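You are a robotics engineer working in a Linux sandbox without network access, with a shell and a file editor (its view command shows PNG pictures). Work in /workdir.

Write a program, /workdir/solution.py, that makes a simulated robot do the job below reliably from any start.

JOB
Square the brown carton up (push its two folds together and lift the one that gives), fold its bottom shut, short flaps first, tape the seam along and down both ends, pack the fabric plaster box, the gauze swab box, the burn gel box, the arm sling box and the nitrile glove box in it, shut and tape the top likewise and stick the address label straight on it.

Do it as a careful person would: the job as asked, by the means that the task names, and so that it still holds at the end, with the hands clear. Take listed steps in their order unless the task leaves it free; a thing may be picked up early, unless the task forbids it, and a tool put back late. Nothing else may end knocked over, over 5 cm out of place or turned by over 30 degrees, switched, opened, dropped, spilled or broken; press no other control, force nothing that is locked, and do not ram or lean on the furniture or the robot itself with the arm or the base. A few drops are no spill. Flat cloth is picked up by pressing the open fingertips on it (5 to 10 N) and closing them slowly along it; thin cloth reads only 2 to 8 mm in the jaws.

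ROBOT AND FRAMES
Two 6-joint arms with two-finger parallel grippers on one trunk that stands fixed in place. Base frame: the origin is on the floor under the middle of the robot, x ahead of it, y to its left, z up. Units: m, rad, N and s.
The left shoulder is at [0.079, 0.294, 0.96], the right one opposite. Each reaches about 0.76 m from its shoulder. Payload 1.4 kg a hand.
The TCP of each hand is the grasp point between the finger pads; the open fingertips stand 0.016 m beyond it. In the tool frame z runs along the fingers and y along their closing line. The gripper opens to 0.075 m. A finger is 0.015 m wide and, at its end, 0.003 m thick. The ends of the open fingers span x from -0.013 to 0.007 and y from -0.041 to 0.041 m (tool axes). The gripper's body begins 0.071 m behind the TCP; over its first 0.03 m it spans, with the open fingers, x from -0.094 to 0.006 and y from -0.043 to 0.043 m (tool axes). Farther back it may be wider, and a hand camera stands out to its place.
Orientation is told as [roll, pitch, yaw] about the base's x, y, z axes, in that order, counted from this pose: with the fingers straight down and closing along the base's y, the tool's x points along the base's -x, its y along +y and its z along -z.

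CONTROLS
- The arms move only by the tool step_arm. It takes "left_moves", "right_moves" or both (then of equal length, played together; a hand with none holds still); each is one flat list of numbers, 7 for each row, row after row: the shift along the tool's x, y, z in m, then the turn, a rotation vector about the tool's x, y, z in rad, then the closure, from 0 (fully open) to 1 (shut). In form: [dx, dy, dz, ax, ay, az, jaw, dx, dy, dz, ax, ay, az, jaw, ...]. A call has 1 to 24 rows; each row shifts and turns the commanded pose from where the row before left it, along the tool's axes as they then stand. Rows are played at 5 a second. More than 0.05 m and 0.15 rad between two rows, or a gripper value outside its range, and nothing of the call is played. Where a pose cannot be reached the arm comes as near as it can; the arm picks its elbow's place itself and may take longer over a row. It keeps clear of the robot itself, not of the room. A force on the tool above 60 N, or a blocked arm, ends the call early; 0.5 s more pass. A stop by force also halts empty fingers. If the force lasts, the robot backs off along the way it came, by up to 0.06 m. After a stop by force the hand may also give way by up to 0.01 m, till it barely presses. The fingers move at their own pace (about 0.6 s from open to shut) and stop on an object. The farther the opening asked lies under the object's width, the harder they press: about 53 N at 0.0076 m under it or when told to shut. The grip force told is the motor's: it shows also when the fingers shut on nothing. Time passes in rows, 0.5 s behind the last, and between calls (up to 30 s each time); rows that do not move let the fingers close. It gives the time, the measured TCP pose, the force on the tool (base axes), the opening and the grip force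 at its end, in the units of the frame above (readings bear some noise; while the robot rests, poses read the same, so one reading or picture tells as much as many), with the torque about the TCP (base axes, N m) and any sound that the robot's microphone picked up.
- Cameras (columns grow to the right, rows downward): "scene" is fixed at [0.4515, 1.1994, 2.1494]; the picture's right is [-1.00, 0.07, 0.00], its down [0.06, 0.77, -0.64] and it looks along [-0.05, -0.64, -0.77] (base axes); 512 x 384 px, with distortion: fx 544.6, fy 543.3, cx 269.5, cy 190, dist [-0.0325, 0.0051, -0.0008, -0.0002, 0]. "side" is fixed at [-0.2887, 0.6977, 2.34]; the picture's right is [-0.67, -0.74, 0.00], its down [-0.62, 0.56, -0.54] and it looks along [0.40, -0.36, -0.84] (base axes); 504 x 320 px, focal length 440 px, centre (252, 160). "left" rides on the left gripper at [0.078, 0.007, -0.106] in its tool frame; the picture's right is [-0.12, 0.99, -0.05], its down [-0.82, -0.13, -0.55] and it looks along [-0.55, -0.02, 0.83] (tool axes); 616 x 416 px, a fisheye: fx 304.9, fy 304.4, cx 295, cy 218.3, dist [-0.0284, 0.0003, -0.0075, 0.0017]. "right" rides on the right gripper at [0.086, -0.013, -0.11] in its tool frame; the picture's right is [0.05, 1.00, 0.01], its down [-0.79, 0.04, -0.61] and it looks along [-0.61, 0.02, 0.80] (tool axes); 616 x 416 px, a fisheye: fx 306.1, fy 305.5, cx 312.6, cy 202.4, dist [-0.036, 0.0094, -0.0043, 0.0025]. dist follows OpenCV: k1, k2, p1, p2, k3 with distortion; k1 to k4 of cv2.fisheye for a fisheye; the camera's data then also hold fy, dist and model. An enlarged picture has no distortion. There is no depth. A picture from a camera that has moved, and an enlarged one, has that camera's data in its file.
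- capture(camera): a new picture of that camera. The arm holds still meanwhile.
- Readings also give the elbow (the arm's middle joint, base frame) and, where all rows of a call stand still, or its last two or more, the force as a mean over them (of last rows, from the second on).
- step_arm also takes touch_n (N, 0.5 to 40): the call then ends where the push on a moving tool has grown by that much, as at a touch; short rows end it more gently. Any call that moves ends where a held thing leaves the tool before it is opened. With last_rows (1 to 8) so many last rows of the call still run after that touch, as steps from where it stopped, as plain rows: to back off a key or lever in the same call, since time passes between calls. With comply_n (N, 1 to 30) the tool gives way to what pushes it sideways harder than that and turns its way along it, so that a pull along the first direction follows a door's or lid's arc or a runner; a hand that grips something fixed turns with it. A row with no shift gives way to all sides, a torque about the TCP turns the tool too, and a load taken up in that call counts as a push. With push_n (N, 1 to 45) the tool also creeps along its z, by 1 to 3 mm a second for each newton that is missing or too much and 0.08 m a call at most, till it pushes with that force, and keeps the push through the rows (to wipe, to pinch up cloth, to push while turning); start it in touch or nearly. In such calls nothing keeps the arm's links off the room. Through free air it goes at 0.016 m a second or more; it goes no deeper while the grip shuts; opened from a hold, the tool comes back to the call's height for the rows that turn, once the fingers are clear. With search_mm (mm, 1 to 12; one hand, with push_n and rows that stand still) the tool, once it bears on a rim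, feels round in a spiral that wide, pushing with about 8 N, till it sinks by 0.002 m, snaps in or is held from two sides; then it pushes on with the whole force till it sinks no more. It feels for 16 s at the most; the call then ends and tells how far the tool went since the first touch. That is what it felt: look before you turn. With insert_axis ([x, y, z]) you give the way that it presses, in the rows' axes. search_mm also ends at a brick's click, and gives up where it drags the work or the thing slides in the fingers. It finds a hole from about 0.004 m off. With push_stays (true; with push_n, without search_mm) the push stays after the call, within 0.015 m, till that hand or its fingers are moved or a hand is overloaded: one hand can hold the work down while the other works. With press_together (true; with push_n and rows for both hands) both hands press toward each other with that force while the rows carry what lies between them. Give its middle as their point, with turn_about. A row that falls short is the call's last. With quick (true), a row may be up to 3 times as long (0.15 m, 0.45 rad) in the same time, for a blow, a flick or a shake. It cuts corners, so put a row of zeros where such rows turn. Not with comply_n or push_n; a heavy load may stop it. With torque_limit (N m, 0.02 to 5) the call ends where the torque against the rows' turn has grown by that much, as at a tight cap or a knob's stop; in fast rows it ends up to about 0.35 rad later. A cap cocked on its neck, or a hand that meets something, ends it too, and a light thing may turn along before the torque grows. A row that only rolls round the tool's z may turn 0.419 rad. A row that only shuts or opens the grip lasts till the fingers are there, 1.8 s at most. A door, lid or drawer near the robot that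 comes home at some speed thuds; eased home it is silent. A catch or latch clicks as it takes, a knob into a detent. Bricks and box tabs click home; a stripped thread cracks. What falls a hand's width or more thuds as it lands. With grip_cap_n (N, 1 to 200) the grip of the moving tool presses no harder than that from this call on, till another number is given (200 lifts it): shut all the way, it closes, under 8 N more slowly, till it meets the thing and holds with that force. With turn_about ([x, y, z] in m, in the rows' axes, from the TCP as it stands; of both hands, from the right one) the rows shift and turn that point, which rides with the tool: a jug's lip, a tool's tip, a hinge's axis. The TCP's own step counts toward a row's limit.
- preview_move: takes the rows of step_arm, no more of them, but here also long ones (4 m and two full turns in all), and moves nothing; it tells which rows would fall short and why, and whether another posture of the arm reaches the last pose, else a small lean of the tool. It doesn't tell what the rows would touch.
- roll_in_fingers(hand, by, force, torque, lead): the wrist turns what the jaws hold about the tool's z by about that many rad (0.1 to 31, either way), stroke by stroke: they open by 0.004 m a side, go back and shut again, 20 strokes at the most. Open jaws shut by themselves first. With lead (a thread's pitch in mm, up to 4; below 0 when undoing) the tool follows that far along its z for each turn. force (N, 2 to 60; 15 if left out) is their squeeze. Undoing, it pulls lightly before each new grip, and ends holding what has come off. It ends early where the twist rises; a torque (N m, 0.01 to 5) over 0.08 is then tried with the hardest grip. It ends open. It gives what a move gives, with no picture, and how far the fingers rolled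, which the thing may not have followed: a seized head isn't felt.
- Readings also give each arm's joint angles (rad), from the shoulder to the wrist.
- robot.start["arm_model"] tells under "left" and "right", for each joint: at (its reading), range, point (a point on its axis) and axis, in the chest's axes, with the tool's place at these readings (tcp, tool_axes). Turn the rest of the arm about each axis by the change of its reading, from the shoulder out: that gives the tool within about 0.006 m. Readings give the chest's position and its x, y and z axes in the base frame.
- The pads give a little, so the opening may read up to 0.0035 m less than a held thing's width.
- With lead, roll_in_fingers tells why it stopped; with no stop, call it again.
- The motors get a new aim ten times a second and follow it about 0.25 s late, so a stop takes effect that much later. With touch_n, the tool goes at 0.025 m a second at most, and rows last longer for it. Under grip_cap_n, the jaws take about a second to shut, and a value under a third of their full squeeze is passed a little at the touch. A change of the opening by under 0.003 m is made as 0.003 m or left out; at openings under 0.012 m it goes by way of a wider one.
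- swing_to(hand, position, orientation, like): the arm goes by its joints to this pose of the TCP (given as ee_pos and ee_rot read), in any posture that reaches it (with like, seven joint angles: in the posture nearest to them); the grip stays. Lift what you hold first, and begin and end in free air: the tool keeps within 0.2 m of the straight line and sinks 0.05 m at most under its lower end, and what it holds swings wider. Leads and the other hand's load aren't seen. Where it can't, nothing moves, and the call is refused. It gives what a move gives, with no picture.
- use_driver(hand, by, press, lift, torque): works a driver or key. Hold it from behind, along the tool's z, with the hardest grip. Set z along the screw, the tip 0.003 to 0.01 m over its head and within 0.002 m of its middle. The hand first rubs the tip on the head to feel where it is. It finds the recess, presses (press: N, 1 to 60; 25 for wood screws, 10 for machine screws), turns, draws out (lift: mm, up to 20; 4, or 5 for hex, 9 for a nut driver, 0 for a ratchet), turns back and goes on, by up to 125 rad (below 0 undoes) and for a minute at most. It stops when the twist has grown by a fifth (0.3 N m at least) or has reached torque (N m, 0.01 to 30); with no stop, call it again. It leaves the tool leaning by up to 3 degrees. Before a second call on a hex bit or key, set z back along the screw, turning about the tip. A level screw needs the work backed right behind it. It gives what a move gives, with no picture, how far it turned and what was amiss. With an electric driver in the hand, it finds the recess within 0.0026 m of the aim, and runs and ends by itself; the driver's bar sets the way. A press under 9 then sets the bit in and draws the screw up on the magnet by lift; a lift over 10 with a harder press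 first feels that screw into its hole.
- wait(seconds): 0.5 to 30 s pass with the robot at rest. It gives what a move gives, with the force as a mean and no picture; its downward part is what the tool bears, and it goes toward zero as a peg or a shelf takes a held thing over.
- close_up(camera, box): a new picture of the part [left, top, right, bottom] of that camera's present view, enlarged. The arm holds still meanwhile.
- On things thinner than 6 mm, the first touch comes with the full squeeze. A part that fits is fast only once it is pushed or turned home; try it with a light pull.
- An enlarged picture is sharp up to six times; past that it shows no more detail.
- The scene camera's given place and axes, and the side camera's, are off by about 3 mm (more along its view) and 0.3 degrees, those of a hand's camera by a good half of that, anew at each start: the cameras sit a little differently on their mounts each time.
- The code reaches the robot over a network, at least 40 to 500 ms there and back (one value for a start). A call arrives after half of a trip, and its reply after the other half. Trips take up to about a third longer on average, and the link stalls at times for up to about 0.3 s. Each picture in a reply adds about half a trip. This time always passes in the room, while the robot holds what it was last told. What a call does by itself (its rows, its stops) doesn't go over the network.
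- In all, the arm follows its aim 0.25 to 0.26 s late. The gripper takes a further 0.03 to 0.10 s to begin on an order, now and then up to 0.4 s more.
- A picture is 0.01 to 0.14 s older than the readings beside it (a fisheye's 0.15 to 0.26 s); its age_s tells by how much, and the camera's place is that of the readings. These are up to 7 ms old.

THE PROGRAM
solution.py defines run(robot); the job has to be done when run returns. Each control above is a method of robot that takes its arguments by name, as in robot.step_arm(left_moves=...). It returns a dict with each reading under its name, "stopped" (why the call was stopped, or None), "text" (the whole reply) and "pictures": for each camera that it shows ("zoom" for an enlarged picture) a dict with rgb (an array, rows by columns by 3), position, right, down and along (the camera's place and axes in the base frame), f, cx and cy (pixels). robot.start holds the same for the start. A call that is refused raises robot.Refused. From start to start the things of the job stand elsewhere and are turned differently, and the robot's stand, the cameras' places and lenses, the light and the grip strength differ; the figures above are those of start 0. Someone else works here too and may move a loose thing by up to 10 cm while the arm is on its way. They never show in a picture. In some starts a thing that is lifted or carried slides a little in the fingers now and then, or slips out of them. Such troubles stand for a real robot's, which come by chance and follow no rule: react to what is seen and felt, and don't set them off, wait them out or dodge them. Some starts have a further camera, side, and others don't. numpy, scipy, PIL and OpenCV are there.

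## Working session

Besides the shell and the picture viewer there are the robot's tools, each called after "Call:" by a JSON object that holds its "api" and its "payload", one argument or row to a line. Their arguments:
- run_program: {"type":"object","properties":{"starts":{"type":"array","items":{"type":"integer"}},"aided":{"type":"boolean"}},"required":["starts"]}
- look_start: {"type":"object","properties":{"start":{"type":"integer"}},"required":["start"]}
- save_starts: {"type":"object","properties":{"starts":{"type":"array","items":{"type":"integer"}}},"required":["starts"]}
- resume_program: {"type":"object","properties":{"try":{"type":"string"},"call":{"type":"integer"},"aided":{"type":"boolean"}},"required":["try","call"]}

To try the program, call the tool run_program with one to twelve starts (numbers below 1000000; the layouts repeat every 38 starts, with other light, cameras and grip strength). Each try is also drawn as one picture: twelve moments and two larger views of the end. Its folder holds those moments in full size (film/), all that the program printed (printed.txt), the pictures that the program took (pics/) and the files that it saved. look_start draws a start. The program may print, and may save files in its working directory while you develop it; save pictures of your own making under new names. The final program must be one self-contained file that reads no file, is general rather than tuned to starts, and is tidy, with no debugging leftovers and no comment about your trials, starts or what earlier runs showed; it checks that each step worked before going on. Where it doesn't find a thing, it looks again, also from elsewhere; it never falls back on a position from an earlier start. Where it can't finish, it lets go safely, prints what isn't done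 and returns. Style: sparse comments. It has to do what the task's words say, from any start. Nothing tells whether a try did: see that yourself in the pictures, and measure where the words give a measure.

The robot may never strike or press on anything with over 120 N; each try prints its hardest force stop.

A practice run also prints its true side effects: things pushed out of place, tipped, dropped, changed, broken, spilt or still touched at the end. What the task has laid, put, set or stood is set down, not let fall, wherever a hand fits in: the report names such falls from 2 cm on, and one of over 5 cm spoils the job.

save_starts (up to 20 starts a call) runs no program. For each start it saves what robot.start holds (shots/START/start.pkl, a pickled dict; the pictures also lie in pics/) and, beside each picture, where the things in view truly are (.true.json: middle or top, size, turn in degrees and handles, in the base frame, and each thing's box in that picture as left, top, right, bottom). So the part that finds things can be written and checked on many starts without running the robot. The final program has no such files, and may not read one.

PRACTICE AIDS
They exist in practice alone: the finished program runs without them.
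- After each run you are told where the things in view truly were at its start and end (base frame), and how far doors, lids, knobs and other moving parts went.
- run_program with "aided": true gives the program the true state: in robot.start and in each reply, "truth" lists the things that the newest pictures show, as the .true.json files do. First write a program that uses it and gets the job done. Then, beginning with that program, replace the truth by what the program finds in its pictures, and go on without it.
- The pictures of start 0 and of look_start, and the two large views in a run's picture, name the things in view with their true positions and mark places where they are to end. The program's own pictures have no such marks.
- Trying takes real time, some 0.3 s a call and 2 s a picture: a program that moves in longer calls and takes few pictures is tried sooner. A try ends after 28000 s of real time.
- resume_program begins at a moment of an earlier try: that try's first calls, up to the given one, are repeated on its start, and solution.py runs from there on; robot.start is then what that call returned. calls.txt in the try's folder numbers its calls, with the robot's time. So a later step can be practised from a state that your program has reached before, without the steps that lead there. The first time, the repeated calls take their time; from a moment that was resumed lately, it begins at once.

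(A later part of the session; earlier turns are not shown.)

```bash
cd /workdir && cat src/47_bench.py; sed -n '/^class Carton/,$p' src/45_things.py
```

```text
# ---------------------------------------------------------------- finding the things

IN_HAND = vec(0.004, 0.004, 0.004, 0.04, 0.04, 0.04)


def corners_of(parts, margin=0.0):
    return np.vstack([replace(part, size=part.size + 2 * margin).corners for part in parts])


class Bench:
    """What is known of the table and the things on it."""

    def __init__(self, rig, views, points):
        self.rig, self.things, self.walls, self.zones, self.packed = rig, {}, [], {}, {}
        self.lost = set()
        self.area = Block(pose((0.6, 0, 0.8)), vec(1.0, 1.9, 0.8))
        self.table = np.percentile(points[np.all(np.abs(points - (0.45, 0, 0.75)) < (0.3, 0.6, 0.15), axis=1), 2], 25) - 0.015
        flat = Carton(pose(axes=aim(X, -Y)), rad(2))
        flat = self.discover(views, replace(flat, T=shifted(flat.T, -flat.folds_at().mean(axis=0))), 0.9, (0.006, 0.006, 0.006, 0.02))
        self.table = lowest(flat)

        chart = Chart(views, self.area, self.table, TRUNK, 0.02)
        tints = chart.tones[(chart.weights > 0.02) & (norm(chart.points - flat.T[:3, 3]) < 0.3), 1:]
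        tint = np.median(tints[tints[:, 1] - tints[:, 0] > 0.12], axis=0)
        self.discover(views, replace(TABLE, colour=Colour(0.85 * tint, 1.3 * tint, 0.04)), 0.6, (0.01, 0.01, 0.001, 0.02))
        self.set_table(self.things.pop(TABLE.name))

        self.discover(views, LEAFLET, 0.8, (0.015, 0.015, 0.001, 0.04))
        self.discover(views, FEEDER, 1.2, (0.006, 0.006, 0.002, 0.08))
        self.discover(views, GUN, np.pi, (0.006, 0.006, 0.002, 0.05))
        for box in BOXES:
            self.discover(views, box, np.pi / 2, (0.005, 0.005, 0.002, 0.1, 0, 0, 0.03))

    def set_table(self, top):
        """The table stands in a corner, with walls behind it and at its right end."""
        self.area = Block(top.T, top.size + 0.8 * Z)
        self.top = Block(pose((*top.T[:2, 3], self.table - 0.05), top.T[:3, :3]), top.size + 0.1 * Z)
        self.walls = [Block(top.T @ pose(side * (top.size / 2 + 0.05)), 3 - 2.9 * np.abs(side)) for side in (X, -Y)]
        choose_parking(self.rig, self.walls)

    @property
    def carton(self):
        return self.things[Carton.name]

    @property
    def gun(self):
        return self.things[GUN.name]

    @property
    def boxes(self):
        return [thing for thing in self.things.values() if isinstance(thing, Box)]

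    def note(self, thing):
        self.things[thing.name] = thing
        return thing

    def others(self, *things):
        left_out = [thing.name for thing in (*things, *(hand.thing for hand in self.rig.hands)) if thing]
        return [block for name, thing in self.things.items() if name not in left_out for block in thing.blocks()]

    def room(self, *things):
        """All obstacles but the given things and those in the hands, the table first."""
        return [self.top, *self.walls, *self.others(*things)]

    def kept_free(self, thing):
        return [zone for user, zones in self.zones.items() if user != thing.name for zone in zones]

    def margin(self, points):
        """How far points are inside the table's edges."""
        return (self.top.size / 2 - np.abs(at(inv(self.top.T), points[..., :3])))[..., :2].min(axis=-1)

    def places(self, yaws, step=0.025):
        """Level frames all over the part of the table that is within reach."""
        spots = np.array(list(product(np.arange(0.22, 0.7, step), np.arange(-0.75, 0.75, step), [self.table])))
        return pose(spots[self.margin(spots) > 0.03, None], turn(Z, yaws)).reshape(-1, 4, 4)

    def fitted(self, views, thing, spread, expected=False):
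        """The thing as the pictures show it, and how sure that is: 1 is enough. Where it is expected, its colour counts less."""
        hiders = self.others(thing) + TRUNK
        found, support = fit(views, thing, np.asarray(spread), hiders)
        share = max(found.colour.share(some, found, hiders) for some in [views] + expected * [[view] for view in views])
        if DEBUG: DEBUG(self, views, thing, found, support, share)
        if isinstance(thing, Box) and min(hider.distance(found.T[:3, 3]) for hider in hiders) < 0.004:
            return found, 0.0
        return found, support * np.clip(np.sqrt(share / 0.5) / thing.enough, expected / thing.ample, 1 / thing.needed)

    def likeliest(self, views, guesses, spread, expected=False):
        return max((self.fitted(views, guess, spread, expected) for guess in guesses), key=lambda pair: pair[1])

    def candidates(self, views, thing, most_yaw):
        """Where on the table the thing may be, as it now stands but turned by up to so much."""
        thing = resting(thing, pose(axes=thing.T[:3, :3]), self.table)
        corners = corners_of(thing.painted())
        radius, low, high = norm(corners[:, :2]).max(), corners[:, 2].min(), corners[:, 2].max()
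        cell = 0.005 if radius < 0.18 else 0.01
        levels = np.linspace(low, high, 3) if high - low > 0.07 else [min(part.corners[:, 2].max() for part in thing.painted())]
        charts = [Chart(views, self.area, level, self.others(thing) + TRUNK, cell) for level in levels]
        for T in search(charts, thing.colour, thing.painted(), np.arange(-most_yaw, most_yaw, 1.5 * cell / radius)):
            yield replace(thing, T=T @ thing.T)

    def discover(self, views, thing, most_yaw, spread):
        """Find a thing for the first time."""
        for side in (1, -1, 0):
            found, sure = self.likeliest(views, self.candidates(views, thing, most_yaw), spread)
            if sure >= 1:
                return self.note(replace(found, colour=found.colour.learnt(views, found, self.others(found) + TRUNK)))
            if side and LEAFLET.name in self.things:
                views += self.peek(replace(found, T=pose(at(self.area.T, (0, 0.35 * side, 0.03)))))
        raise Failed("the %s is not to be found" % thing.name)

    def pictures(self, guesses, margin):
        """Enlarged pictures of a thing from the cameras that have the best view of it."""
        points, hiders = edges_of(guesses[0].shape())[:, :3], self.others(guesses[0]) + TRUNK
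        corners = np.vstack([corners_of(guess.shape(), margin) for guess in guesses])
        shares = {name: self.rig.camera(name).sees(points, hiders).mean() for name in (*self.rig.fixed, "left", "right")}
        views, total = [], 0.0
        for name in sorted(shares, key=lambda name: -shares[name] - 0.3 * (name in self.rig.fixed)):
            if shares[name] > 0.25 and total < 1.2:
                views.append(self.rig.look(name, corners))
                total += shares[name]
        return [view for view in views if view]

    def peek(self, thing):
        """Bring an empty hand's camera to where it has a new view of a thing. Returns the whole picture in a list."""
        middle, points, room = thing.T[:3, 3], edges_of(thing.shape())[::3, :3], self.room()
        eyes = middle + np.array([turn(Z, bearing) @ vec(-out, 0, up) for bearing, (out, up)
                                  in product(np.arange(-1.8, 1.81, 0.45), ((0.1, 0.3), (0.22, 0.28), (0.33, 0.26)))])
        cameras = np.array([pose(eye, aim(middle - eye, Z) @ turn(Z, np.arange(12) * np.pi / 6) @ turn(X, -0.3)) for eye in eyes])
        hidden = [np.any([hider.hides(eye, points) for hider in self.others(thing)], axis=0).mean() for eye in eyes]
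        plans = []
        for hand in self.rig.hands:
            T = cameras @ inv(hand.mount)
            cost = unease(hand, T, room + TRUNK + [self.rig.other(hand).obstacle()], OPEN_WIDTH, 0.05)
            cost += (20 * vec(*hidden) + 8 * (norm(eyes - hand.lens.T[:3, 3]) < 0.12))[:, None] + 100 * hand.busy
            plans.append((cost.min(), hand, T.reshape(-1, 4, 4)[cost.argmin()]))
        cost, hand, T = min(plans, key=lambda plan: plan[0])
        if cost >= 100:
            return []
        travel(self.rig, hand, T, room)
        self.rig.grip(hand, OPEN_WIDTH)
        return [self.rig.look(hand.name)]

    def glance(self, *guesses, spread=None):
        """Look at a thing where it should be, without moving. Returns it as it is, or None."""
        spread = guesses[0].spread if spread is None else spread
        views = self.pictures(guesses, 0.01 + 2 * spread[0])
        found, sure = self.likeliest(views, guesses, spread, True)
        if spread[0] > 0.008:
            found, sure = self.fitted(views, found, 0.5 * spread, True)
        return found if sure >= 1 else None

    def seek(self, *guesses, spread=None):
        """Search the table for a thing, if need be from other places."""
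        spread = guesses[0].spread if spread is None else spread
        for attempt in range(4):
            if attempt:
                self.peek(guesses[0])
            if attempt == 1:
                guesses += tuple(guesses[0].postures())
            near = Block(pose(guesses[0].T[:3, 3]), vec(0.45, 0.45 + 0.3 * attempt, 0.1)).corners
            views = [self.rig.look(name, near) for name in self.rig.fixed] + [self.rig.look(hand.name) for hand in self.rig.hands]
            views = [view for view in views if view]
            candidates = [candidate for guess in guesses for candidate in self.candidates(views, guess, guess.half_turn)]
            best, sure = self.likeliest(views, [guesses[0], *candidates], spread)
            found = sure > 0.7 and self.glance(best, spread=spread)
            if found:
                return self.note(found)
        raise Failed("the %s is not to be found" % guesses[0].name)

    def find(self, *guesses, spread=None):
        return self.note(self.glance(*guesses, spread=spread) or self.seek(*guesses, spread=spread))

    def confirm(self, thing):
        """Find a thing again just before it is touched."""
        found = self.find(thing)
        if np.any(vec(*apart(found.T, thing.T)) > (0.015, 0.15)):
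            raise Moved("the %s is no longer where it was" % thing.name)
        return found

    def gauge(self, flaps):
        """Measure the angles of some of the carton's flaps."""
        views = self.pictures([self.carton, replace(self.carton, folds={})], 0.015)
        for flap in flaps:
            self.note(self.carton.gauged(flap, views, self.others(Carton) + TRUNK))
        return [self.carton.folds.get(flap, 0.0) for flap in flaps]

    def see_held(self, hand):
        """Check how a thing sits in the fingers."""
        found = self.glance(replace(hand.thing, T=hand.T @ inv(hand.hold)), spread=IN_HAND)
        if found:
            hand.hold = inv(found.T) @ hand.T

    def review(self):
        """Look how the carton is now, and whether the other loose things are still where they were."""
        carton, spread = self.carton, doubt(0.014, 0.1, 0.1, 0.1)
        upper = [(name, end) for name, end in FLAPS if end * carton.T[2, 2] > 0.7 and end not in carton.taped]
        self.find(carton, replace(carton, folds={**carton.folds, **dict.fromkeys(upper, 0)}), spread=spread)
        if upper:
            self.gauge(upper)
        while self.lost:
            thing = self.things[self.lost.pop()]
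            if not passes(self.seek, thing, but=Failed) and isinstance(thing, Box) and norm((thing.T - carton.T)[:2, 3]) < 0.2:
                self.note(replace(thing, T=pose(carton.T[:3, 3])))
        views = [self.rig.look(name) for name in (*self.rig.fixed, "left", "right")]
        for thing in (self.gun, *self.boxes):
            hiders, points = self.others(thing) + TRUNK, edges_of(thing.painted())[:, :3]
            clear = [view for view in views if view.sees(points, hiders).mean() > 0.7]
            if clear and thing.colour.share(clear, thing, hiders) < 0.2:
                self.find(thing)
class Carton:
    """x runs from the left wall to the right one, y to the front wall, z to the top; shear is 90 degrees when square."""
    T: np.ndarray
    shear: float = np.pi / 2
    folds: dict = field(default_factory=dict)
    colour: Colour = BROWN
    taped: frozenset = frozenset()
    name, half_turn, spread, enough, needed, ample = "carton", np.pi / 2, doubt(0.006), 0.33, 0.33, 0.45

    def wall(self, name):
        """A frame in the wall's middle with y outward and z to the top, and the wall's length."""
        slant = WIDTH * vec(np.cos(self.shear), -np.sin(self.shear), 0)
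        corners = vec(-LENGTH / 2, WIDTH / 2, 0) + np.array([0 * X, LENGTH * X, LENGTH * X + slant, slant, 0 * X])
        a, b = corners[WALLS.index(name):][:2]
        return self.T @ pose((a + b) / 2, aim(Z, b - a)) @ pose((0, 0.002, 0)), norm(b - a)

    def flap(self, name, end, fold=None):
        """A frame in the middle of the flap's crease with y out of its outer face and z to its free edge."""
        T, length = self.wall(name)
        fold = self.folds.get((name, end), 0) if fold is None else fold
        pivot = LONG_PIVOT if length > 0.2 else SHORT_PIVOT
        return T @ pose((0, 0, end * pivot), np.diag([end, 1, end]) @ turn(X, fold)), length - 0.006

    def folds_at(self):
        """The middles of the two edges along which the carton was laid flat."""
        return at(self.T, [(-LENGTH / 2, WIDTH / 2, 0),
                           (LENGTH / 2 + WIDTH * np.cos(self.shear), WIDTH * (0.5 - np.sin(self.shear)), 0)])

    def folded(self, end, **folds):
        return replace(self, folds={**self.folds, **{(name, end): fold for name, fold in folds.items()}})

    def squared(self, within):
        """Forced square within an angle, about its middle."""
        other = replace(self, shear=np.clip(self.shear, FLAT - within, FLAT + within))
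        return replace(other, T=shifted(self.T, np.mean(self.folds_at() - other.folds_at(), axis=0)))

    def sealed(self, end):
        return replace(self.folded(end, **dict.fromkeys(WALLS, FLAT)), taped=self.taped | {end})

    def panels(self):
        out = {}
        for name in WALLS:
            T, length = self.wall(name)
            out[name] = Block(T, vec(length, CARD, 2 * (LONG_PIVOT if length > 0.2 else SHORT_PIVOT)))
            for end in (BOTTOM, TOP):
                T, length = self.flap(name, end)
                out[name, end] = Block(T @ pose((0, 0, FLAP / 2)), vec(length, CARD, FLAP))
        return out

    def blocks(self, *touched, slack=0.012):
        return [replace(block, slack=slack * (key in touched)) for key, block in self.panels().items()]

    shape = painted = blocks

    def varied(self, x):
        folds = {flap: self.folds.get(flap, 0) + change for flap, change in zip(FLAPS, x[5:]) if flap[1] not in self.taped}
        return replace(self, T=nudged(self.T, x[:4]), shear=self.shear + np.sum(x[4:5]), folds={**self.folds, **folds})

    def postures(self):
        if self.shear < rad(80):
            return [replace(self, shear=shear) for shear in rad([2, 15, 35, 60, 85])]
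        return [replace(self, T=self.T @ pose(axes=turn(X, angle))) for angle in (FLAT, -FLAT)]

    def gauged(self, flap, views, hiders):
        """With a flap at the angle where the pictures show its outline best, however far that is from where it should be."""
        folds, expected = rad(np.arange(-45, 106, 2)), self.folds.get(flap, 0)
        frames, length = self.flap(*flap, folds)
        outline = np.vstack([string((-0.44, 0, 1), (0.44, 0, 1), 0, 7), *(string((x, 0, 0.3), (x, 0, 0.9), 0, 7) for x in (-0.5, 0.5))])
        face = np.array(list(product(np.linspace(-0.42, 0.42, 5), [0], (0.3, 0.6, 0.88), [0])))
        outline, face = (placed(frames, part * (length, 0, FLAP, 0))[..., :3] for part in (outline, face))
        outline = np.dstack([outline, frames[:, :3, np.repeat((0, 2, 2), 7)].mT])
        rest = [panel for key, panel in self.panels().items() if key != flap]
        panels = [Block(T @ pose(FLAP / 2 * Z), vec(length, CARD, FLAP)) for T in frames]
        score = -3 * np.minimum(np.abs(folds - expected) / 0.3, 1)
        for view in views:
            eye, others = view.T[:3, 3], edges_of(rest)
            others = others[view.sees(others[:, :3], rest + hiders)]
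            alone = view.sees(face, hiders) & ~np.any([panel.hides(eye, 2 * face - eye) for panel in rest], axis=0)
            score += ((self.colour.likeness(view.tones_at(view.pixels(face))) ** 0.5 - 0.45) * alone).sum(axis=1)
            score += ((shown(view, outline) - 0.6) * view.sees(outline[..., :3], rest + hiders)).sum(axis=1)
            if len(others):
                score -= np.array([panel.hides(eye, others[:, :3]) for panel in panels]) @ (shown(view, others) - 0.6) / 2
        best = folds[score.argmax()]
        return self if abs(best - expected) < 0.1 else replace(self, folds={**self.folds, flap: best})


BOXES = [Box(name, colour, [Block(pose(), vec(*size))]) for name, colour, size in (
    ("nitrile glove box", Colour((0.13, 0.3), (0.3, 0.72), 0.08), (0.077, 0.046, 0.031)),
    ("arm sling box", Colour((-0.45, 0.01), (-1.1, 0.02), 0.1), (0.077, 0.05, 0.029)),
    ("burn gel box", RED, (0.091, 0.033, 0.029)),
    ("fabric plaster box", Colour((0.3, -0.37), (0.66, -0.85), 0.09), (0.082, 0.048, 0.025)),
    ("gauze swab box", WHITE, (0.067, 0.052, 0.036)))]

ROLL, ROLLER, ROLLER_RADIUS = vec(0.0355, 0.01, 0), vec(0.1415, -0.049, 0), 0.012
FOR_TAPING = [0, 4]
TAPING_GRASPS = np.full((2, 14), 25.0)
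TAPING_GRASPS[1, FOR_TAPING] = 1, 0
GUN = Gun("tape gun", RED, [Block(pose((-0.0875, -0.017, 0.001)), vec(0.127, 0.021, 0.029)), Drum(pose(ROLL + 0.006 * Z), vec(0.072, 0.072, 0.036))],
          [Drum(pose(ROLL), vec(0.107, 0.107, 0.048)), Drum(pose(ROLLER - 0.002 * Z), vec(0.023, 0.023, 0.052))],
          [Block(pose((0.11, -0.039, -0.002)), vec(0.08, 0.044, 0.054))], mass=0.48)
LABEL = Label("address label", WHITE, [Block(pose(), vec(0.096, 0.064, 0))])
FEEDER = Label("label feeder", WHITE, LABEL.coloured, [Block(pose((0.039, 0, -0.038)), vec(0.106, 0.118, 0.073))])
LEAFLET = Thing("leaflet", WHITE, [Block(pose(axes=turn(Y, 0.532)) @ pose((0, 0, 0.1505)), vec(0.002, 0.42, 0.301))], (),
                [Block(pose((0.105, 0, 0.01)), vec(0.18, 0.4, 0.02))])
TABLE = Thing("table", WHITE, [Block(pose(), vec(0.541, 1.096, 0))])
```

```bash
cd /workdir && cat src/20_rig.py; grep -n "def doubt" -A8 src/*.py; cat src/90_run.py
```

```text
# ---------------------------------------------------------------- moving

OPEN_WIDTH = 0.075
JAW_STEP = 0.003
MOST_ROWS = 24
TIP = vec(0.005, 0, 0.016)


@dataclass
class Aim:
    """A true tool pose, the opening, and the force that a point of the tool is to exert there."""
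    T: np.ndarray
    gap: float = None
    push: np.ndarray = field(default_factory=lambda: np.zeros(3))
    point: np.ndarray = field(default_factory=lambda: TIP)


class Hand(Arm):
    """An arm with its calibration, its last order and its last readings."""

    def __init__(self, name, start):
        model = start["arm_model"][name]
        super().__init__(vec(*model["point"][0][:2], model["point"][1][2]) + start["chest position"])
        self.name, self.side = name, 1 if name == "left" else -1
        self.offset, self.shift, self.flex, self.stiction = np.zeros(6), np.zeros(3), FLEX, STICTION
        self.heading, self.trim = np.zeros(6), np.zeros(6)
        self.carry()
        self.read(start)
        self.order, self.adrift = self.told, False
        self.goal = Aim(self.T, OPEN_WIDTH)
        self.lens = View(name, start["pictures"][name])
        self.mount = inv(self.told) @ self.lens.told

    def read(self, reply):
        angles = Rotation.from_euler("xyz", reply[self.name + "_ee_rot"])
        self.told = pose(reply[self.name + "_ee_pos"] + self.shift, angles.as_matrix() @ DOWN)
        self.q = self.joints(self.told)[0]
        self.gap, self.squeeze = reply[self.name + "_gripper_width"], reply[self.name + "_finger_force"]

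    def carry(self, thing=None, hold=pose()):
        """Note what the hand holds, and the tool's pose in that thing's frame."""
        self.thing, self.hold = thing, hold
        self.held = placed(inv(hold), thing.balls()) if thing else np.zeros((0, 4))
        self.load = (thing.mass if thing else 0.0, inv(hold)[:3, 3])

    @property
    def busy(self):
        return bool(self.thing or self.goal.push.any() or self.gap > 0.0015 and self.squeeze > 2)

    @property
    def emptied(self):
        return bool(self.thing) and (self.squeeze < 1 or self.gap < self.thing.least_gap)

    @property
    def strain(self):
        """Joint torques from outside, as the joints' lag behind their order shows them."""
        return (self.q - self.joints(self.order)[0] + self.heading * self.stiction) * STIFFNESS

    @property
    def true_q(self):
        return self.q + self.offset + self.flex * (self.own_weight(self.q) + self.strain)

    @property
    def T(self):
        return self.tool(self.true_q)

    def balls(self, q, gap=None):
        shoulder, elbow, pitch, _, _, tcp = self.links(q)
        tool = np.vstack([tool_balls(self.gap if gap is None else gap), self.held])
        return np.concatenate([placed(T, part) for T, part in zip((tcp, shoulder, elbow, pitch), (tool, *LIMBS))], axis=-2)

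    def clearance(self, q, obstacles, gap=None, enough=0.05):
        balls = self.balls(q, gap)
        tool, shoulder = balls[:, 2:2 * len(FINGER) + len(PALM):4], inv(self.links(q)[0])
        own = OWN_ARM.distance(tool[..., :3] @ shoulder[:, :3, :3].mT + shoulder[:, None, :3, 3]) - tool[..., 3]
        return np.minimum(clearance(balls, obstacles, enough), own.min(axis=1))

    def obstacle(self, T=None, gap=None):
        balls = self.balls(self.true_q if T is None else self.joints(T)[0], gap)
        return Cluster(balls[(balls[:, 3] > 0.009) | (np.arange(len(balls)) % 3 == 0)])

    def weight(self, q):
        return self.torques(q, self.load[1], -9.81 * self.load[0] * Z)

    def weigh(self, centre):
        """The mass that hangs at a point of the tool."""
        per_kilo = self.torques(self.q, centre, -9.81 * Z) / (STICTION * STIFFNESS)
        return per_kilo @ (self.strain / (STICTION * STIFFNESS)) / (per_kilo @ per_kilo)

    def levers(self, point):
        return np.column_stack([self.torques(self.q, point, axis) for axis in (X, Y, Z)])

    def felt(self, point=TIP):
        """The force on a point of the tool, without the load's weight."""
        trust = 1 / (STICTION * STIFFNESS)
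        return np.linalg.lstsq(self.levers(point) * trust[:, None], (self.strain - self.weight(self.q)) * trust)[0]

    @property
    def miss(self):
        return at(self.goal.T, self.goal.point) - at(self.T, self.goal.point)

    def lacking(self):
        """The force that would take the tool's point to its goal."""
        levers = self.levers(self.goal.point)
        return np.linalg.solve(levers.T / STIFFNESS @ levers + np.eye(3) / 1500, self.miss)

    def orders(self, aims):
        """Poses to command so that the soft, sticky joints reach the aims."""
        out, last = [], self.joints(self.goal.T)[0]
        for goal in aims:
            q = self.joints(goal.T)[0]
            self.heading = np.clip(self.heading + (q - last) / 0.003, -1, 1)
            outside = self.weight(q) - self.torques(q, goal.point, goal.push)
            motor = q - self.offset - self.flex * (self.own_weight(q) + outside)
            motor += self.heading * self.stiction + self.trim - outside / STIFFNESS
            out.append(self.tool(np.clip(motor, LOW + 0.004, HIGH - 0.004)))
            last = q
        return out

    def row(self, order, goal):
        step = inv(self.order) @ order
        self.order, self.goal = order, goal
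        return [*step[:3, 3], *log(step[:3, :3]), np.clip(1 - goal.gap / OPEN_WIDTH, 0, 1)]

    def halt(self, gap):
        """After a stop, the measured pose is the commanded one."""
        self.order, self.heading, self.adrift = self.told, np.zeros(6), True
        self.goal = Aim(self.T, gap)


def rows_of(start, aims, counts):
    """Aims for single rows: so many for each leg of the way."""
    out = []
    for goal, count in zip(aims, counts):
        goal = replace(goal, gap=start.gap if goal.gap is None else goal.gap)
        for share in np.arange(1, count + 1) / count:
            out.append(replace(goal, T=between(start.T, goal.T, share),
                               push=start.push + share * (goal.push - start.push)))
        start = goal
    return out


class Rig:
    """The robot, moved in true coordinates."""

    def __init__(self, robot):
        self.robot, self.heard = robot, ""
        self.left, self.right = self.hands = [Hand(name, robot.start) for name in ("left", "right")]
        self.fixed = {name: View(name, data) for name, data in robot.start["pictures"].items()
                      if name in ("scene", "side")}
        grey = np.vstack([hand.balls(hand.q) for hand in self.hands])
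        grey = grey[grey[:, 3] > 0.009, :3]
        for view in (*self.fixed.values(), self.left.lens, self.right.lens):
            if view.sees(grey).sum() > 10:
                view.cast = np.median(view.tones_at(view.pixels(grey[view.sees(grey)])), axis=0) * (0, 1, 1)

    def other(self, hand):
        return self.right if hand is self.left else self.left

    def call(self, name, **arguments):
        reply = getattr(self.robot, name)(**arguments)
        for hand in self.hands:
            if hand.name + "_ee_pos" in reply:
                hand.read(reply)
        self.heard += " " + str(reply.get("heard", ""))
        return reply

    def hears(self, sound):
        """Whether the sound came since this was last asked."""
        heard, self.heard = self.heard, ""
        return sound in heard

    def move(self, ways, speed=0.15, spin=0.55, rest=0, **options):
        """Move hands along their lists of aims, leg by leg together."""
        ways = {hand: [a if isinstance(a, Aim) else Aim(a) for a in way] for hand, way in ways.items()}
        legs = max(map(len, ways.values()))
        counts = np.ones(legs + rest, int)
        for hand, way in ways.items():
            way += way[-1:] * (len(counts) - len(way))
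            for k, (a, b) in enumerate(zip([hand.goal] + way, way)):
                far, angle = apart(a.T, b.T)
                counts[k] = max(counts[k], np.ceil(5 * max(far / speed, angle / spin, norm(b.push - a.push) / 8) - 1e-6))
        rows = {hand: rows_of(hand.goal, way, counts) for hand, way in ways.items()}
        orders = {hand: hand.orders(rows[hand]) for hand in ways}
        steps = []
        for k in range(counts.sum()):
            spans = {hand: (orders[hand][k - 1] if k else hand.order, orders[hand][k]) for hand in ways}
            parts = int(max(np.max(vec(*apart(*span)) / (0.049, 0.148)) for span in spans.values())) + 1
            steps += [{hand: (between(*spans[hand], (i + 1) / parts), rows[hand][k]) for hand in ways}
                      for i in range(parts)]
        for first in range(0, len(steps), MOST_ROWS):
            played = self.play(steps[first:first + MOST_ROWS], options)
            for hand in ways:
                if hand.emptied:
                    raise Failed("the %s has slipped out of the fingers" % hand.thing.name)
            if played is not None:
                return self.move({hand: [step[hand][1] for step in steps[first + played:]] for hand in ways}, speed, spin, **options)

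    def play(self, steps, options):
        """Send rows. A row that falls short is the last one. After a false alarm, returns how many were played whole."""
        steps = [{hand: (hand.order, hand.goal) for hand in steps[0]}] + steps
        gripped = {hand: hand.gap for hand in steps[0] if hand.goal.gap == 0 and hand.gap > 0.001}
        moves = {hand.name + "_moves": [float(x) for step in steps[1:] for x in hand.row(*step[hand])] for hand in steps[0]}
        reply = self.call("step_arm", **moves, **options)
        for name, row, short in re.findall(r"(left|right) hand out of reach\D*(\d+)(?:.*short by ([\d.]+) m)?", reply["text"]):
            for hand, (order, goal) in steps[int(row)].items():
                if hand.name == name:
                    last, before = steps[int(row) - 1][hand]
                    share = min(1, float(short or 0) / (apart(order, last)[0] + 1e-6))
                    hand.order, hand.goal = between(order, last, share), replace(goal, T=between(goal.T, before.T, share))
                    hand.adrift = True
                elif hand.order is steps[-1][hand][0]:
                    hand.order, hand.goal = order, goal
        if reply["stopped"]:
            k = np.argmin([sum(np.dot(apart(hand.T, goal.T), (1, 0.1)) + abs(hand.gap - goal.gap) for hand, (_, goal) in step.items())
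                           for step in steps])
            for hand, (_, goal) in steps[k].items():
                hand.halt(goal.gap)
            if "held thing" not in reply["stopped"] or any(hand.gap < 0.6 * gap for hand, gap in gripped.items()):
                raise Failed("a move was stopped: %s" % reply["stopped"])
            return min(k, len(steps) - 2)
        if any(apart(hand.order, order)[0] > 0.012 for hand, (order, _) in steps[-1].items()):
            raise Balked("a pose was out of reach")
        return None

    def go(self, hand, *aims, **how):
        self.move({hand: aims}, **how)

    def lead(self, ways, most=6.0, sliding=False, speed=0.05):
        """Move against a resistance, leg by leg, making up the force that lacks; when sliding, only across the push."""
        extra = {hand: np.zeros(3) for hand in ways}
        for aims in zip(*ways.values()):
            for hand, goal in zip(ways, aims):
                extra[hand] -= sliding * unit(goal.push) * (extra[hand] @ unit(goal.push))
                extra[hand] *= most / max(norm(extra[hand]), most)
            self.move({hand: [replace(goal, push=goal.push + extra[hand])] for hand, goal in zip(ways, aims)}, speed)
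            for hand in ways:
                extra[hand] += 0.8 * hand.lacking()

    def grip(self, hand, gap, force=200):
        if gap > hand.gap:
            self.go(hand, replace(hand.goal, gap=gap), rest=1)
        self.go(hand, replace(hand.goal, gap=gap), rest=3 if force == 200 else 7, grip_cap_n=force)
        return hand.gap

    def grip_gently(self, hand, width):
        """Close on something frail by one least step of the jaws, from ever nearer, till it is held. A capped grip overshoots."""
        end = width - 0.0005
        for enough in np.linspace(3.4, 2.4, 7):
            self.go(hand, *[replace(hand.goal, gap=end + more) for more in (0.015, 0.015, JAW_STEP)], rest=2)
            end = hand.gap - JAW_STEP
            self.go(hand, replace(hand.goal, gap=end + 0.0008), rest=2)
            if hand.squeeze > enough:
                return hand.gap
            end -= (4.6 - hand.squeeze) / 3500
        return 0.0

    def settle(self, hand, within=0.0015, point=TIP):
        """Take out what is left of the error, in free air."""
        for _ in range(3):
            if not within < norm(at(hand.T, point) - at(hand.goal.T, point)) < 0.018:
                break
            miss = hand.joints(hand.goal.T)[0] - hand.true_q
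            short = miss * hand.heading > 0
            hand.trim += np.clip(miss, -0.05, 0.05) * (short | (np.abs(miss) > hand.stiction))
            hand.heading = np.where(~short & (np.abs(miss) > 0.003), 0.6 * np.sign(miss), hand.heading)
            self.go(hand, hand.goal, rest=1)

    def swing(self, hand, T):
        """Go by the joints; this also makes the commanded pose known again."""
        hand.trim = np.zeros(6)
        goal = Aim(T, hand.goal.gap)
        order = hand.orders([goal])[0]
        angles = Rotation.from_matrix(order[:3, :3] @ DOWN).as_euler("xyz")
        try:
            reply = self.call("swing_to", hand=hand.name, position=(order[:3, 3] - hand.shift).tolist(),
                              orientation=angles.tolist())
        except self.robot.Refused:
            return False
        if reply["stopped"]:
            hand.halt(goal.gap)
            return False
        hand.order, hand.goal, hand.adrift = order, goal, False
        return True

    def camera(self, name):
        """The named camera's lens at its present, true pose."""
        for hand in self.hands:
            hand.lens.T = hand.T @ hand.mount
        camera = self.fixed.get(name) or getattr(self, name).lens
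        camera.arms = [hand.obstacle() for hand in self.hands]
        return camera

    def look(self, name, points=None):
        """A whole picture, or an enlarged one of the part that holds the points (None if out of view)."""
        camera = self.camera(name)
        if points is None:
            view = View(name, self.call("capture", camera=name)["pictures"][name])
        else:
            pixels = camera.pixels(points)
            low, high = np.maximum(pixels.min(axis=0) - 3, 0), np.minimum(pixels.max(axis=0) + 3, camera.size)
            if np.any(high - low < 12):
                return None
            try:
                reply = self.call("close_up", camera=name, box=[int(x) for x in (*low, *high)])
            except self.robot.Refused:
                return None
            view = View(name, reply["pictures"]["zoom"])
        view.T, view.cast, view.arms = camera.T, camera.cast, camera.arms
        return view
src/45_things.py:24:def doubt(place, shear=0.02, bottom=0.03, top=0.03):
src/45_things.py-25-    """How far a carton may be from where it is thought to be, and its flaps from their angles."""
src/45_things.py-26-    return vec(place, place, 0.001, 7 * place, shear, *[bottom, top] * 4)
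src/45_things.py-27-
src/45_things.py-28-
src/45_things.py-29-def lowest(thing):
src/45_things.py-30-    return min(block.corners[:, 2].min() for block in thing.blocks())
src/45_things.py-31-
src/45_things.py-32-
--
src/60_carton.py:43:    def doubt(self, place, folds):
src/60_carton.py-44-        return doubt(place, 0.02, *(folds, 0.02)[::-self.end])
src/60_carton.py-45-
src/60_carton.py-46-
src/60_carton.py-47-def standing(carton, ground, end):
src/60_carton.py-48-    """The carton stood on a level frame with that end up; what is now its upper wall faces the robot."""
src/60_carton.py-49-    return resting(carton, ground @ pose(axes=aim(end * Z, end * Y * (-1 if carton.T[2, 1] < -0.5 else 1))), ground[2, 3])
src/60_carton.py-50-
src/60_carton.py-51-


# ---------------------------------------------------------------- the job

def steps_of(rig, bench, layout):
    """The job's steps, each with its words."""
    def shutting(end, word):
        return [("fold the %s's short flaps" % word, lambda: (stand(rig, bench, layout.folding[end], end), fold_short_flaps(rig, bench))),
                ("fold the %s's long flaps" % word, lambda: fold_long_flaps(rig, bench, layout.taping[end])),
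                ("tape the " + word, lambda: tape_seam(rig, bench))]

    return [("make room", layout.make_room), ("lay the tape gun ready", layout.ready_gun),
            ("square the carton", layout.square_up), ("make room", layout.make_room),
            ("stand the carton up", lambda: stand(rig, bench, layout.folding[BOTTOM], BOTTOM)), *shutting(BOTTOM, "bottom"),
            ("make room", layout.make_room), ("turn the carton over", lambda: stand(rig, bench, layout.folding[TOP], TOP)),
            *[("pack the boxes", lambda: pack_one(rig, bench))] * len(BOXES), *shutting(TOP, "top"),
            ("stick the label on", lambda: stick_label(rig, bench)), ("press the label down", lambda: press_label(rig, bench)),
            ("put the tape gun back", layout.return_gun), ("take the hands away", lambda: stand_clear(rig, bench))]


def persist(rig, bench, step):
    """Do a step; after a mishap let go, look at the table again and try anew."""
    mishaps = balks = 0
    while True:
        TRUNK[:] = eased(TRUNK, -0.006 * balks)
        try:
            if mishaps:
                bench.review()
            return step()
        except Failed as trouble:
            mishaps += 0.5 if isinstance(trouble, Moved) else 1
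            balks += isinstance(trouble, Balked)
            print("trouble:", trouble)
            let_go(rig, bench)
            if mishaps >= 5:
                raise


def run(robot):
    rig, undone = Rig(robot), ["the whole job"]
    try:
        bench = Bench(rig, *survey(rig))
        persist(rig, bench, lambda: bring_within_reach(rig, bench))
        steps = steps_of(rig, bench, Layout(rig, bench))
        undone = [words for words, _ in steps]
        for _, step in steps:
            persist(rig, bench, step)
            undone.pop(0)
        print("The job is done.")
    except (Failed, robot.Refused) as trouble:
        print("Stopped, because %s. Not done: %s." % (trouble, ", ".join(dict.fromkeys(undone))))
```

```bash
cd /workdir && cat src/35_fit.py; grep -E "==|carton|TROUBLE|GAUGE" runs/117_start119/log.txt | cut -c1-190 | head -40
```

```text
# ---------------------------------------------------------------- fitting shapes to pictures

def crossings(view, points, along, reach):
    """Look across a shape's edges: the directions in space, and the offsets and strengths of the picture's edges there."""
    rays = points - view.T[:3, 3]
    across = unit(np.cross(rays, along))
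    step = max(np.median(norm(rays)) / view.f[0], 0.0005)
    offsets = np.arange(-int(reach / step) - 4, int(reach / step) + 5) * step
    lines = view.pixels(points[:, None] + offsets[:, None] * across[:, None])
    tangent = view.pixels(points + step * unit(np.cross(across, rays))) - view.pixels(points)
    profile = view.tones_at(lines[:, :, None] + np.arange(-3, 4)[:, None] * tangent[:, None, None]).mean(axis=2)
    slope = norm((profile[:, 2:] - profile[:, :-2]) * (1, 1.5, 1.5))
    before, here, after = slope[:, :-2], slope[:, 1:-1], slope[:, 2:]
    peak = (here >= before) & (here > after) & view.shows(lines[:, 2:-2])
    places = offsets[2:-2] + step * peak * (after - before) / np.maximum(4 * here - 2 * after - 2 * before, 1e-9)
    strength = peak * here ** 2 / (here ** 2 + 0.05 ** 2 + (0.3 * here.max(axis=1, keepdims=True)) ** 2)
    best = np.argsort(-strength, axis=1)[:, :5]
    return across, np.take_along_axis(places, best, 1), np.take_along_axis(strength, best, 1)


def shown(view, edges):
    """How clearly a picture has an edge at each of these."""
    _, places, strength = crossings(view, *np.split(edges.reshape(-1, 6), 2, axis=1), 0.004)
    return (strength / (1 + (places / 0.003) ** 4)).max(axis=1).reshape(edges.shape[:-1])


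def edges_of(parts):
    return np.vstack([part.edges() for part in parts])


def fit(views, thing, spread, hiders=()):
    """Vary a thing till its edges lie on the pictures'. Returns it and the share of its edges that were found."""
    random, own, support = np.random.default_rng(0), len(spread), 0.0
    x = np.zeros(own + 2 * len(views))
    for scatter in (1, 0.5, 0.15):
        parts = thing.varied(x[:own] * spread).shape()
        edges = edges_of(parts)
        moves = np.stack([edges_of(thing.varied(x[:own] * spread + 0.01 * step).shape()) - edges if step.any() else 0 * edges
                          for step in np.diag(spread)], axis=-1)[:, :3] / 0.01
        wide = np.clip(scatter * np.sqrt(np.mean(norm(moves) ** 2)), 0.0015, 0.015)
        found = []
        for k, view in enumerate(views):
            seen = view.sees(edges[:, :3], [*parts, *hiders])
            if seen.sum() > 5:
                sways = view.sway * skew(edges[seen, :3] - view.T[:3, 3]) @ view.T[:3, :2] @ np.eye(2, 2 * len(views), 2 * k)
                across, places, strength = crossings(view, edges[seen, :3] + sways @ x[own:], edges[seen, 3:], 2.5 * wide)
                found.append((np.einsum("ni,nij->nj", across, np.dstack([moves[seen], sways])), places, strength))
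        if not found:
            return thing, 0.0
        slopes, places, strength = (np.float32(np.vstack(part)) for part in zip(*found))
        steps = np.zeros((int(40 * scatter), len(x)))
        steps[1:, :own] = random.normal(0, scatter, (len(steps) - 1, own))
        for width in np.geomspace(max(0.5 * wide, 0.001), 0.001, 7):
            miss = places - np.float32(steps @ slopes.T)[..., None]
            near = strength / (1 + (miss / np.float32(1.5 * width)) ** 2) ** 2
            weight = 0.2 * near.max(axis=2) / width ** 2
            pull = weight * (near * miss).sum(axis=2) / (near.sum(axis=2) + 1e-9)
            off = x + steps
            steps += np.linalg.solve(slopes.T * weight[:, None] @ slopes + np.eye(len(x)), (pull @ slopes - off)[..., None])[..., 0]
        best = np.argmax(near.max(axis=2).sum(axis=1) - norm(off) ** 2)
        x, support = x + steps[best], near[best].max(axis=1).sum() / (len(slopes) + 5)
    return thing.varied(x[:own] * spread), support


def tones_on(views, thing, hiders):
    """For each of a thing's coloured parts, the tones just inside its visible edges."""
    out, hiders = [], [*thing.shape(), *hiders]
    for part in thing.painted():
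        edges = part.edges()[:, :3]
        out.append(np.vstack([view.tones_at(view.pixels(0.8 * edges + 0.2 * part.T[:3, 3]))[view.sees(edges, hiders)] for view in views]))
    return out


@dataclass(frozen=True)
class Colour:
    """The range of a colour's tints from pale to deep, the least brightness that counts fully, and the tints it was seen in."""
    pale: tuple
    deep: tuple
    within: float = 0.07
    bright: float = 3.7
    seen: tuple = ()

    def distance(self, tones):
        distances = []
        for pale, deep in np.float32([(self.pale, self.deep), *((0.8 * tint, 1.4 * tint) for tint in self.seen)]):
            tint, span = tones[..., 1:] - pale, deep - pale
            distances.append(norm(tint - np.clip(tint @ span / (span @ span + 1e-9), 0, 1)[..., None] * span))
        return np.min(distances, axis=0) / self.within

    def likeness(self, tones):
        return np.exp(-0.5 * self.distance(tones) ** 2) * np.clip(1 + 2 * (tones[..., 0] - self.bright), 0, 1)

    def share(self, views, thing, hiders):
        """How much of a thing shows this colour, judged by its poorer parts."""
        shares = [self.likeness(tones).mean() for tones in views and tones_on(views, thing, hiders) if len(tones) > 8]
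        return np.percentile(shares or [0], 30, method="lower")

    def learnt(self, views, thing, hiders):
        """With the tint that each camera gives to a thing of this colour, which may later lie in the shade."""
        seen = []
        for name in sorted({view.name for view in views}):
            tones = np.vstack([np.zeros(3), *tones_on([view for view in views if view.name == name], thing, hiders)])
            usual = np.median(tones[np.argsort(self.distance(tones))[:1 + int(0.4 * len(tones))]], axis=0)
            if len(tones) > 30 and self.distance(usual) < 3:
                seen.append(usual[1:])
        return replace(self, seen=tuple(seen), bright=min(self.bright, 4.5))


class Chart:
    """What the views show on a level plane through an area, as maps of tones and of the edges that they agree on."""

    def __init__(self, views, area, height, hiders=(), cell=0.005):
        xs, ys = (np.arange(own.min(), own.max(), cell) for own in area.corners.T[:2])
        self.cell, self.points = cell, np.stack(np.meshgrid(xs, ys, height), axis=-1)[:, :, 0]
        self.inside = area.distance(self.points) <= 0
        self.tones = np.array([view.tones_at(view.pixels(self.points)) for view in views])
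        self.weights = np.float32([view.sees(self.points, hiders) * (unit(view.T[:3, 3] - self.points)[..., 2] ** 2 + 0.1)
                                   for view in views])
        self.weights /= self.weights.sum(axis=0) + 0.02
        by_y, by_x = np.gradient(self.tones * np.float32((1, 1.5, 1.5)), axis=(1, 2))
        slopes = np.sum((by_x + 1j * by_y) / (np.hypot(by_x, by_y) + 0.05) * self.weights[..., None], axis=0)
        self.edges = np.sum(slopes ** 2, axis=-1) / (np.sum(np.abs(slopes) ** 2, axis=-1) + 0.15)

    def matches(self, colour, parts, yaws, rim):
        """For each yaw and place, how well a shape's section stands out in its colour and by its outline."""
        likeness = np.sum((colour.likeness(self.tones) - 0.25) * self.weights, axis=0)
        cells = int((max(norm(part.corners[:, :2]).max() for part in parts) + rim) / self.cell)
        steps = np.arange(-cells, cells + 1) * self.cell
        around = np.stack(np.meshgrid(steps, steps, self.points[0, 0, 2]), axis=-1)[:, :, 0]
        out = []
        for yaw in yaws:
            far = np.min([part.distance(around @ turn(Z, yaw)) for part in parts], axis=0) / self.cell
            inner, outer = far < 0.5, (far > 1) & (far < rim / self.cell)
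            by_y, by_x = np.gradient(far)
            outline = (by_x + 1j * by_y) ** 2 * (np.abs(far) < 1)
            outline /= np.abs(outline).sum() + 1
            pairs = ((likeness, inner / (inner.sum() + 1) - 0.7 * outer / (outer.sum() + 1)),
                     (self.edges.real, outline.real), (self.edges.imag, outline.imag))
            out.append(sum(cv2.filter2D(np.float32(shown), -1, np.float32(wanted), borderType=cv2.BORDER_CONSTANT)
                           for shown, wanted in pairs))
        return np.where(self.inside, out, -1)


def search(charts, colour, parts, yaws):
    """The likeliest level shifts and turns that bring a shape, built over the origin, to where the charts show it."""
    cell, points = charts[0].cell, charts[0].points
    scores = np.mean([chart.matches(colour, parts, yaws, 4 * cell) for chart in charts], axis=0)
    for _ in range(3):
        k, *place = np.unravel_index(scores.argmax(), scores.shape)
        yield pose(points[tuple(place)] * (1, 1, 0), turn(Z, yaws[k]))
        scores[:, norm(points - points[tuple(place)]) < 4 * cell] = -1
== 0 make room call 66 t=56 real 301 cpu 74
== 1 lay the tape gun ready call 90 t=127 real 379 cpu 82
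== 2 square the carton call 116 t=161 real 408 cpu 84
127 SEE carton confirm:177<push_folds:62 siri 50/99 d 1,0,0/0 sh=2  ERR -6,-1,1/0 sh2 
137 TROUBLE a finger slipped off a fold push_folds:79<square:117<square_up:120<persist:29
145 SEE carton review:201 siri 52/99 d -10,-3,0/1 sh=2 bb=-2 ft=3 rt=4
163 SEE carton confirm:177<push_folds:62 siri 50/99 d 0,0,0/0 sh=1 bb=-2 ft=3 rt=4 ERR -10,-1,1/0 sh2 
171 TROUBLE a finger slipped off a fold push_folds:79<square:117<square_up:120<persist:29
180 SEE carton review:201 siri 52/99 d -5,2,0/0 sh=1 bb=-4 ft=3 rt=7
194 SEE carton confirm:177<shove:89 siscri 50/99 d 1,0,-1/0 sh=1 bb=-4 ft=3 rt=8 ERR -9,-1,1/0 sh2 
203 SEE carton seek:167<shove:93 siscri 50/99 d 0,0,0/0 sh=2 bb=-5 rt=8 ERR -7,-1,0/0 sh2 bb=0
215 SEE carton confirm:177<push_folds:62 siri 48/99 d 2,0,0/0 sh=2 bb=-3 rt=10 ERR -5,-1,1/0 sh2 rt=0
240 SEE carton push_folds:98<square:117 siri 47/90 d 9,-24,0/1 sh=87 bb=-3 rt=10
== 3 make room call 240 t=347 real 565 cpu 101
== 4 stand the carton up call 240 t=347 real 565 cpu 101
246 SEE carton confirm:177<stand_up:185 sisc 49/91 d 0,2,-1/0 sh=86 bb=-2 lt=2 rt=10 ERR -6,-1,0/0 sh86 
264 SEE carton stand_up:195<stand:220 sisc 40/87 d 5,-7,0/0 sh=82 bb=-13 rt=9
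278 SEE carton confirm:177<clasp:110 siri 50/77 d 3,-3,-1/0 sh=80 bb=-12 rt=8 ERR -6,-1,0/0 sh80 rt=0
288 SEE carton clasp:118<slide:212 sisc 44/83 d 3,-3,0/1 sh=77 bb=-13 ft=2 rt=8
300 SEE carton confirm:177<clasp:110 sile 48/73 d 2,-4,-1/0 sh=75 bb=-12 rt=5 ERR -6,-1,-1/0 sh75 rt=0
311 SEE carton clasp:118<slide:212 sisc 52/84 d -2,-4,-1/1 sh=74 bb=-12 rt=7
320 SEE carton confirm:177<clasp:110 sile 49/73 d 0,-1,0/0 sh=74 bb=-12 rt=6 ERR -6,-2,-1/0 sh74 rt=0
331 SEE carton clasp:118<slide:212 sisc 51/86 d -1,1,-2/1 sh=73 bb=-12 rt=6
341 SEE carton confirm:177<clasp:110 sile 50/71 d 0,0,0/0 sh=73 bb=-12 rt=5 ERR -6,-1,-1/0 sh74 rt=0
352 SEE carton clasp:118<slide:212 sisc 54/86 d -3,0,-2/0 sh=73 bb=-12 rt=4
363 SEE carton confirm:177<clasp:110 sile 52/90 d 0,0,1/0 sh=73 bb=-12 rt=3 ERR -6,-1,-1/0 sh73 
374 SEE carton clasp:118<slide:212 sisc 53/86 d -2,1,-1/2 sh=73 bb=-12 rt=3
374 TROUBLE the carton does not stand as it should stand:227<persist:29
382 SEE carton review:201 sisc 53/86 d 0,0,0/0 sh=73 bb=-12
384 GAUGE review:203 fb=0(0?) rb=0(0?) bb=-12(-13) lb=0(0?)
399 SEE carton confirm:177<clasp:110 sile 53/71 d 0,0,1/0 sh=73 bb=-11 ERR -6,-1,0/0 sh73 
410 SEE carton clasp:118<slide:212 sisc 55/86 d -1,-2,-1/1 sh=72 bb=-12
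421 SEE carton confirm:177<clasp:110 sile 52/89 d 0,0,0/0 sh=72 bb=-12 ERR -6,-1,-1/0 sh72 
432 SEE carton clasp:118<slide:212 sisc 57/86 d -3,0,-2/1 sh=72 bb=-12
441 SEE carton confirm:177<clasp:110 sile 53/91 d 0,0,0/0 sh=72 bb=-11 ERR -6,-1,-1/0 sh72 
452 SEE carton clasp:118<slide:212 sisc 54/85 d -2,2,-2/2 sh=72 bb=-12
461 SEE carton confirm:177<clasp:110 sile 50/87 d 0,0,1/0 sh=72 bb=-11 ERR -6,-1,-1/0 sh72 
472 SEE carton clasp:118<slide:212 sisc 54/82 d -2,0,-2/2 sh=72 bb=-12
484 SEE carton confirm:177<clasp:110 sile 51/90 d 0,0,1/0 sh=72 bb=-12 ERR -6,-1,0/0 sh72 
495 SEE carton clasp:118<slide:212 sisc 56/86 d -3,1,-2/0 sh=72 bb=-12
```

```bash
cd /workdir && for d in runs/11[0-7]_* runs/10[0-9]_*; do [ -f $d/log.txt ] && grep -q "push_folds:9" $d/log.txt && echo "$(basename $d): $(grep -E 'SEE carton (push_folds|confirm:[0-9]+<(stand_up|fold_short|fold_long)|stand_up|fold_short|fold_long_flaps:1[45])' $d/log.txt | head -7 | sed -E 's/^[0-9]+ SEE carton (confirm:[0-9]+<)?([a-z]+_[a-z]{2})[^ ]* .* sh=([0-9]+)(.* sh([0-9]+))?.*/\2=\3(\5)/' | sed 's/()//' | tr '\n' ' ')"; done
```

```text
112_start111: push_fo=87 stand_up=87(88) stand_up=88 fold_sh=88(88) fold_sh=87 fold_lo=87(87) fold_lo=87(87) 
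112_start78: push_fo=87 stand_up=87(87) stand_up=85 fold_sh=85(85) fold_sh=87 fold_lo=87(87) fold_lo=87(87) 
112_start80: push_fo=87 stand_up=87(87) stand_up=83(83) fold_sh=83(83) fold_sh=87(87) fold_lo=87(87) fold_lo=87(87) 
112_start82: push_fo=87 stand_up=87(87) stand_up=87 fold_sh=86(86) fold_sh=87 fold_lo=87(87) fold_lo=87(87) 
112_start87: push_fo=87(87) stand_up=87(87) stand_up=86(85) fold_sh=85(85) fold_sh=87(87) fold_lo=87(87) fold_lo=87(87) 
112_start94: push_fo=89(89) stand_up=89(89) stand_up=88(87) fold_sh=87(87) fold_sh=88(87) fold_lo=88(87) fold_lo=87(87) 
117_start114: push_fo=88 stand_up=88(88) stand_up=88 fold_sh=88(88) fold_sh=87 fold_lo=88(87) fold_lo=88(87) 
117_start117: push_fo=87(87) stand_up=87(87) stand_up=86(85) fold_sh=85(85) fold_sh=87(87) fold_lo=87(87) fold_lo=87(87) 
117_start119: push_fo=87 stand_up=86(86) stand_up=82 
117_start121: push_fo=88(88) stand_up=88(88) stand_up=87(86) fold_sh=86(86) fold_sh=87(87) fold_lo=87(87) fold_lo=87(87) 
117_start124: push_fo=88 stand_up=89(89) stand_up=89 fold_sh=89(89) fold_sh=88 fold_lo=88(88) fold_lo=88(87) 
117_start126: push_fo=87 stand_up=87(88) stand_up=86 fold_sh=86(86) fold_sh=87 fold_lo=87(87) fold_lo=88(87) 
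117_start127: push_fo=88 stand_up=88(88) stand_up=87 fold_sh=86(86) fold_sh=87 fold_lo=87(87) fold_lo=88(87) 
117_start128: push_fo=88 stand_up=88(88) stand_up=87 fold_sh=87(87) fold_sh=87 fold_lo=87(87) fold_lo=87(87) 
100_start47: push_fo=87 
101_start49: push_fo=87(86) 
```

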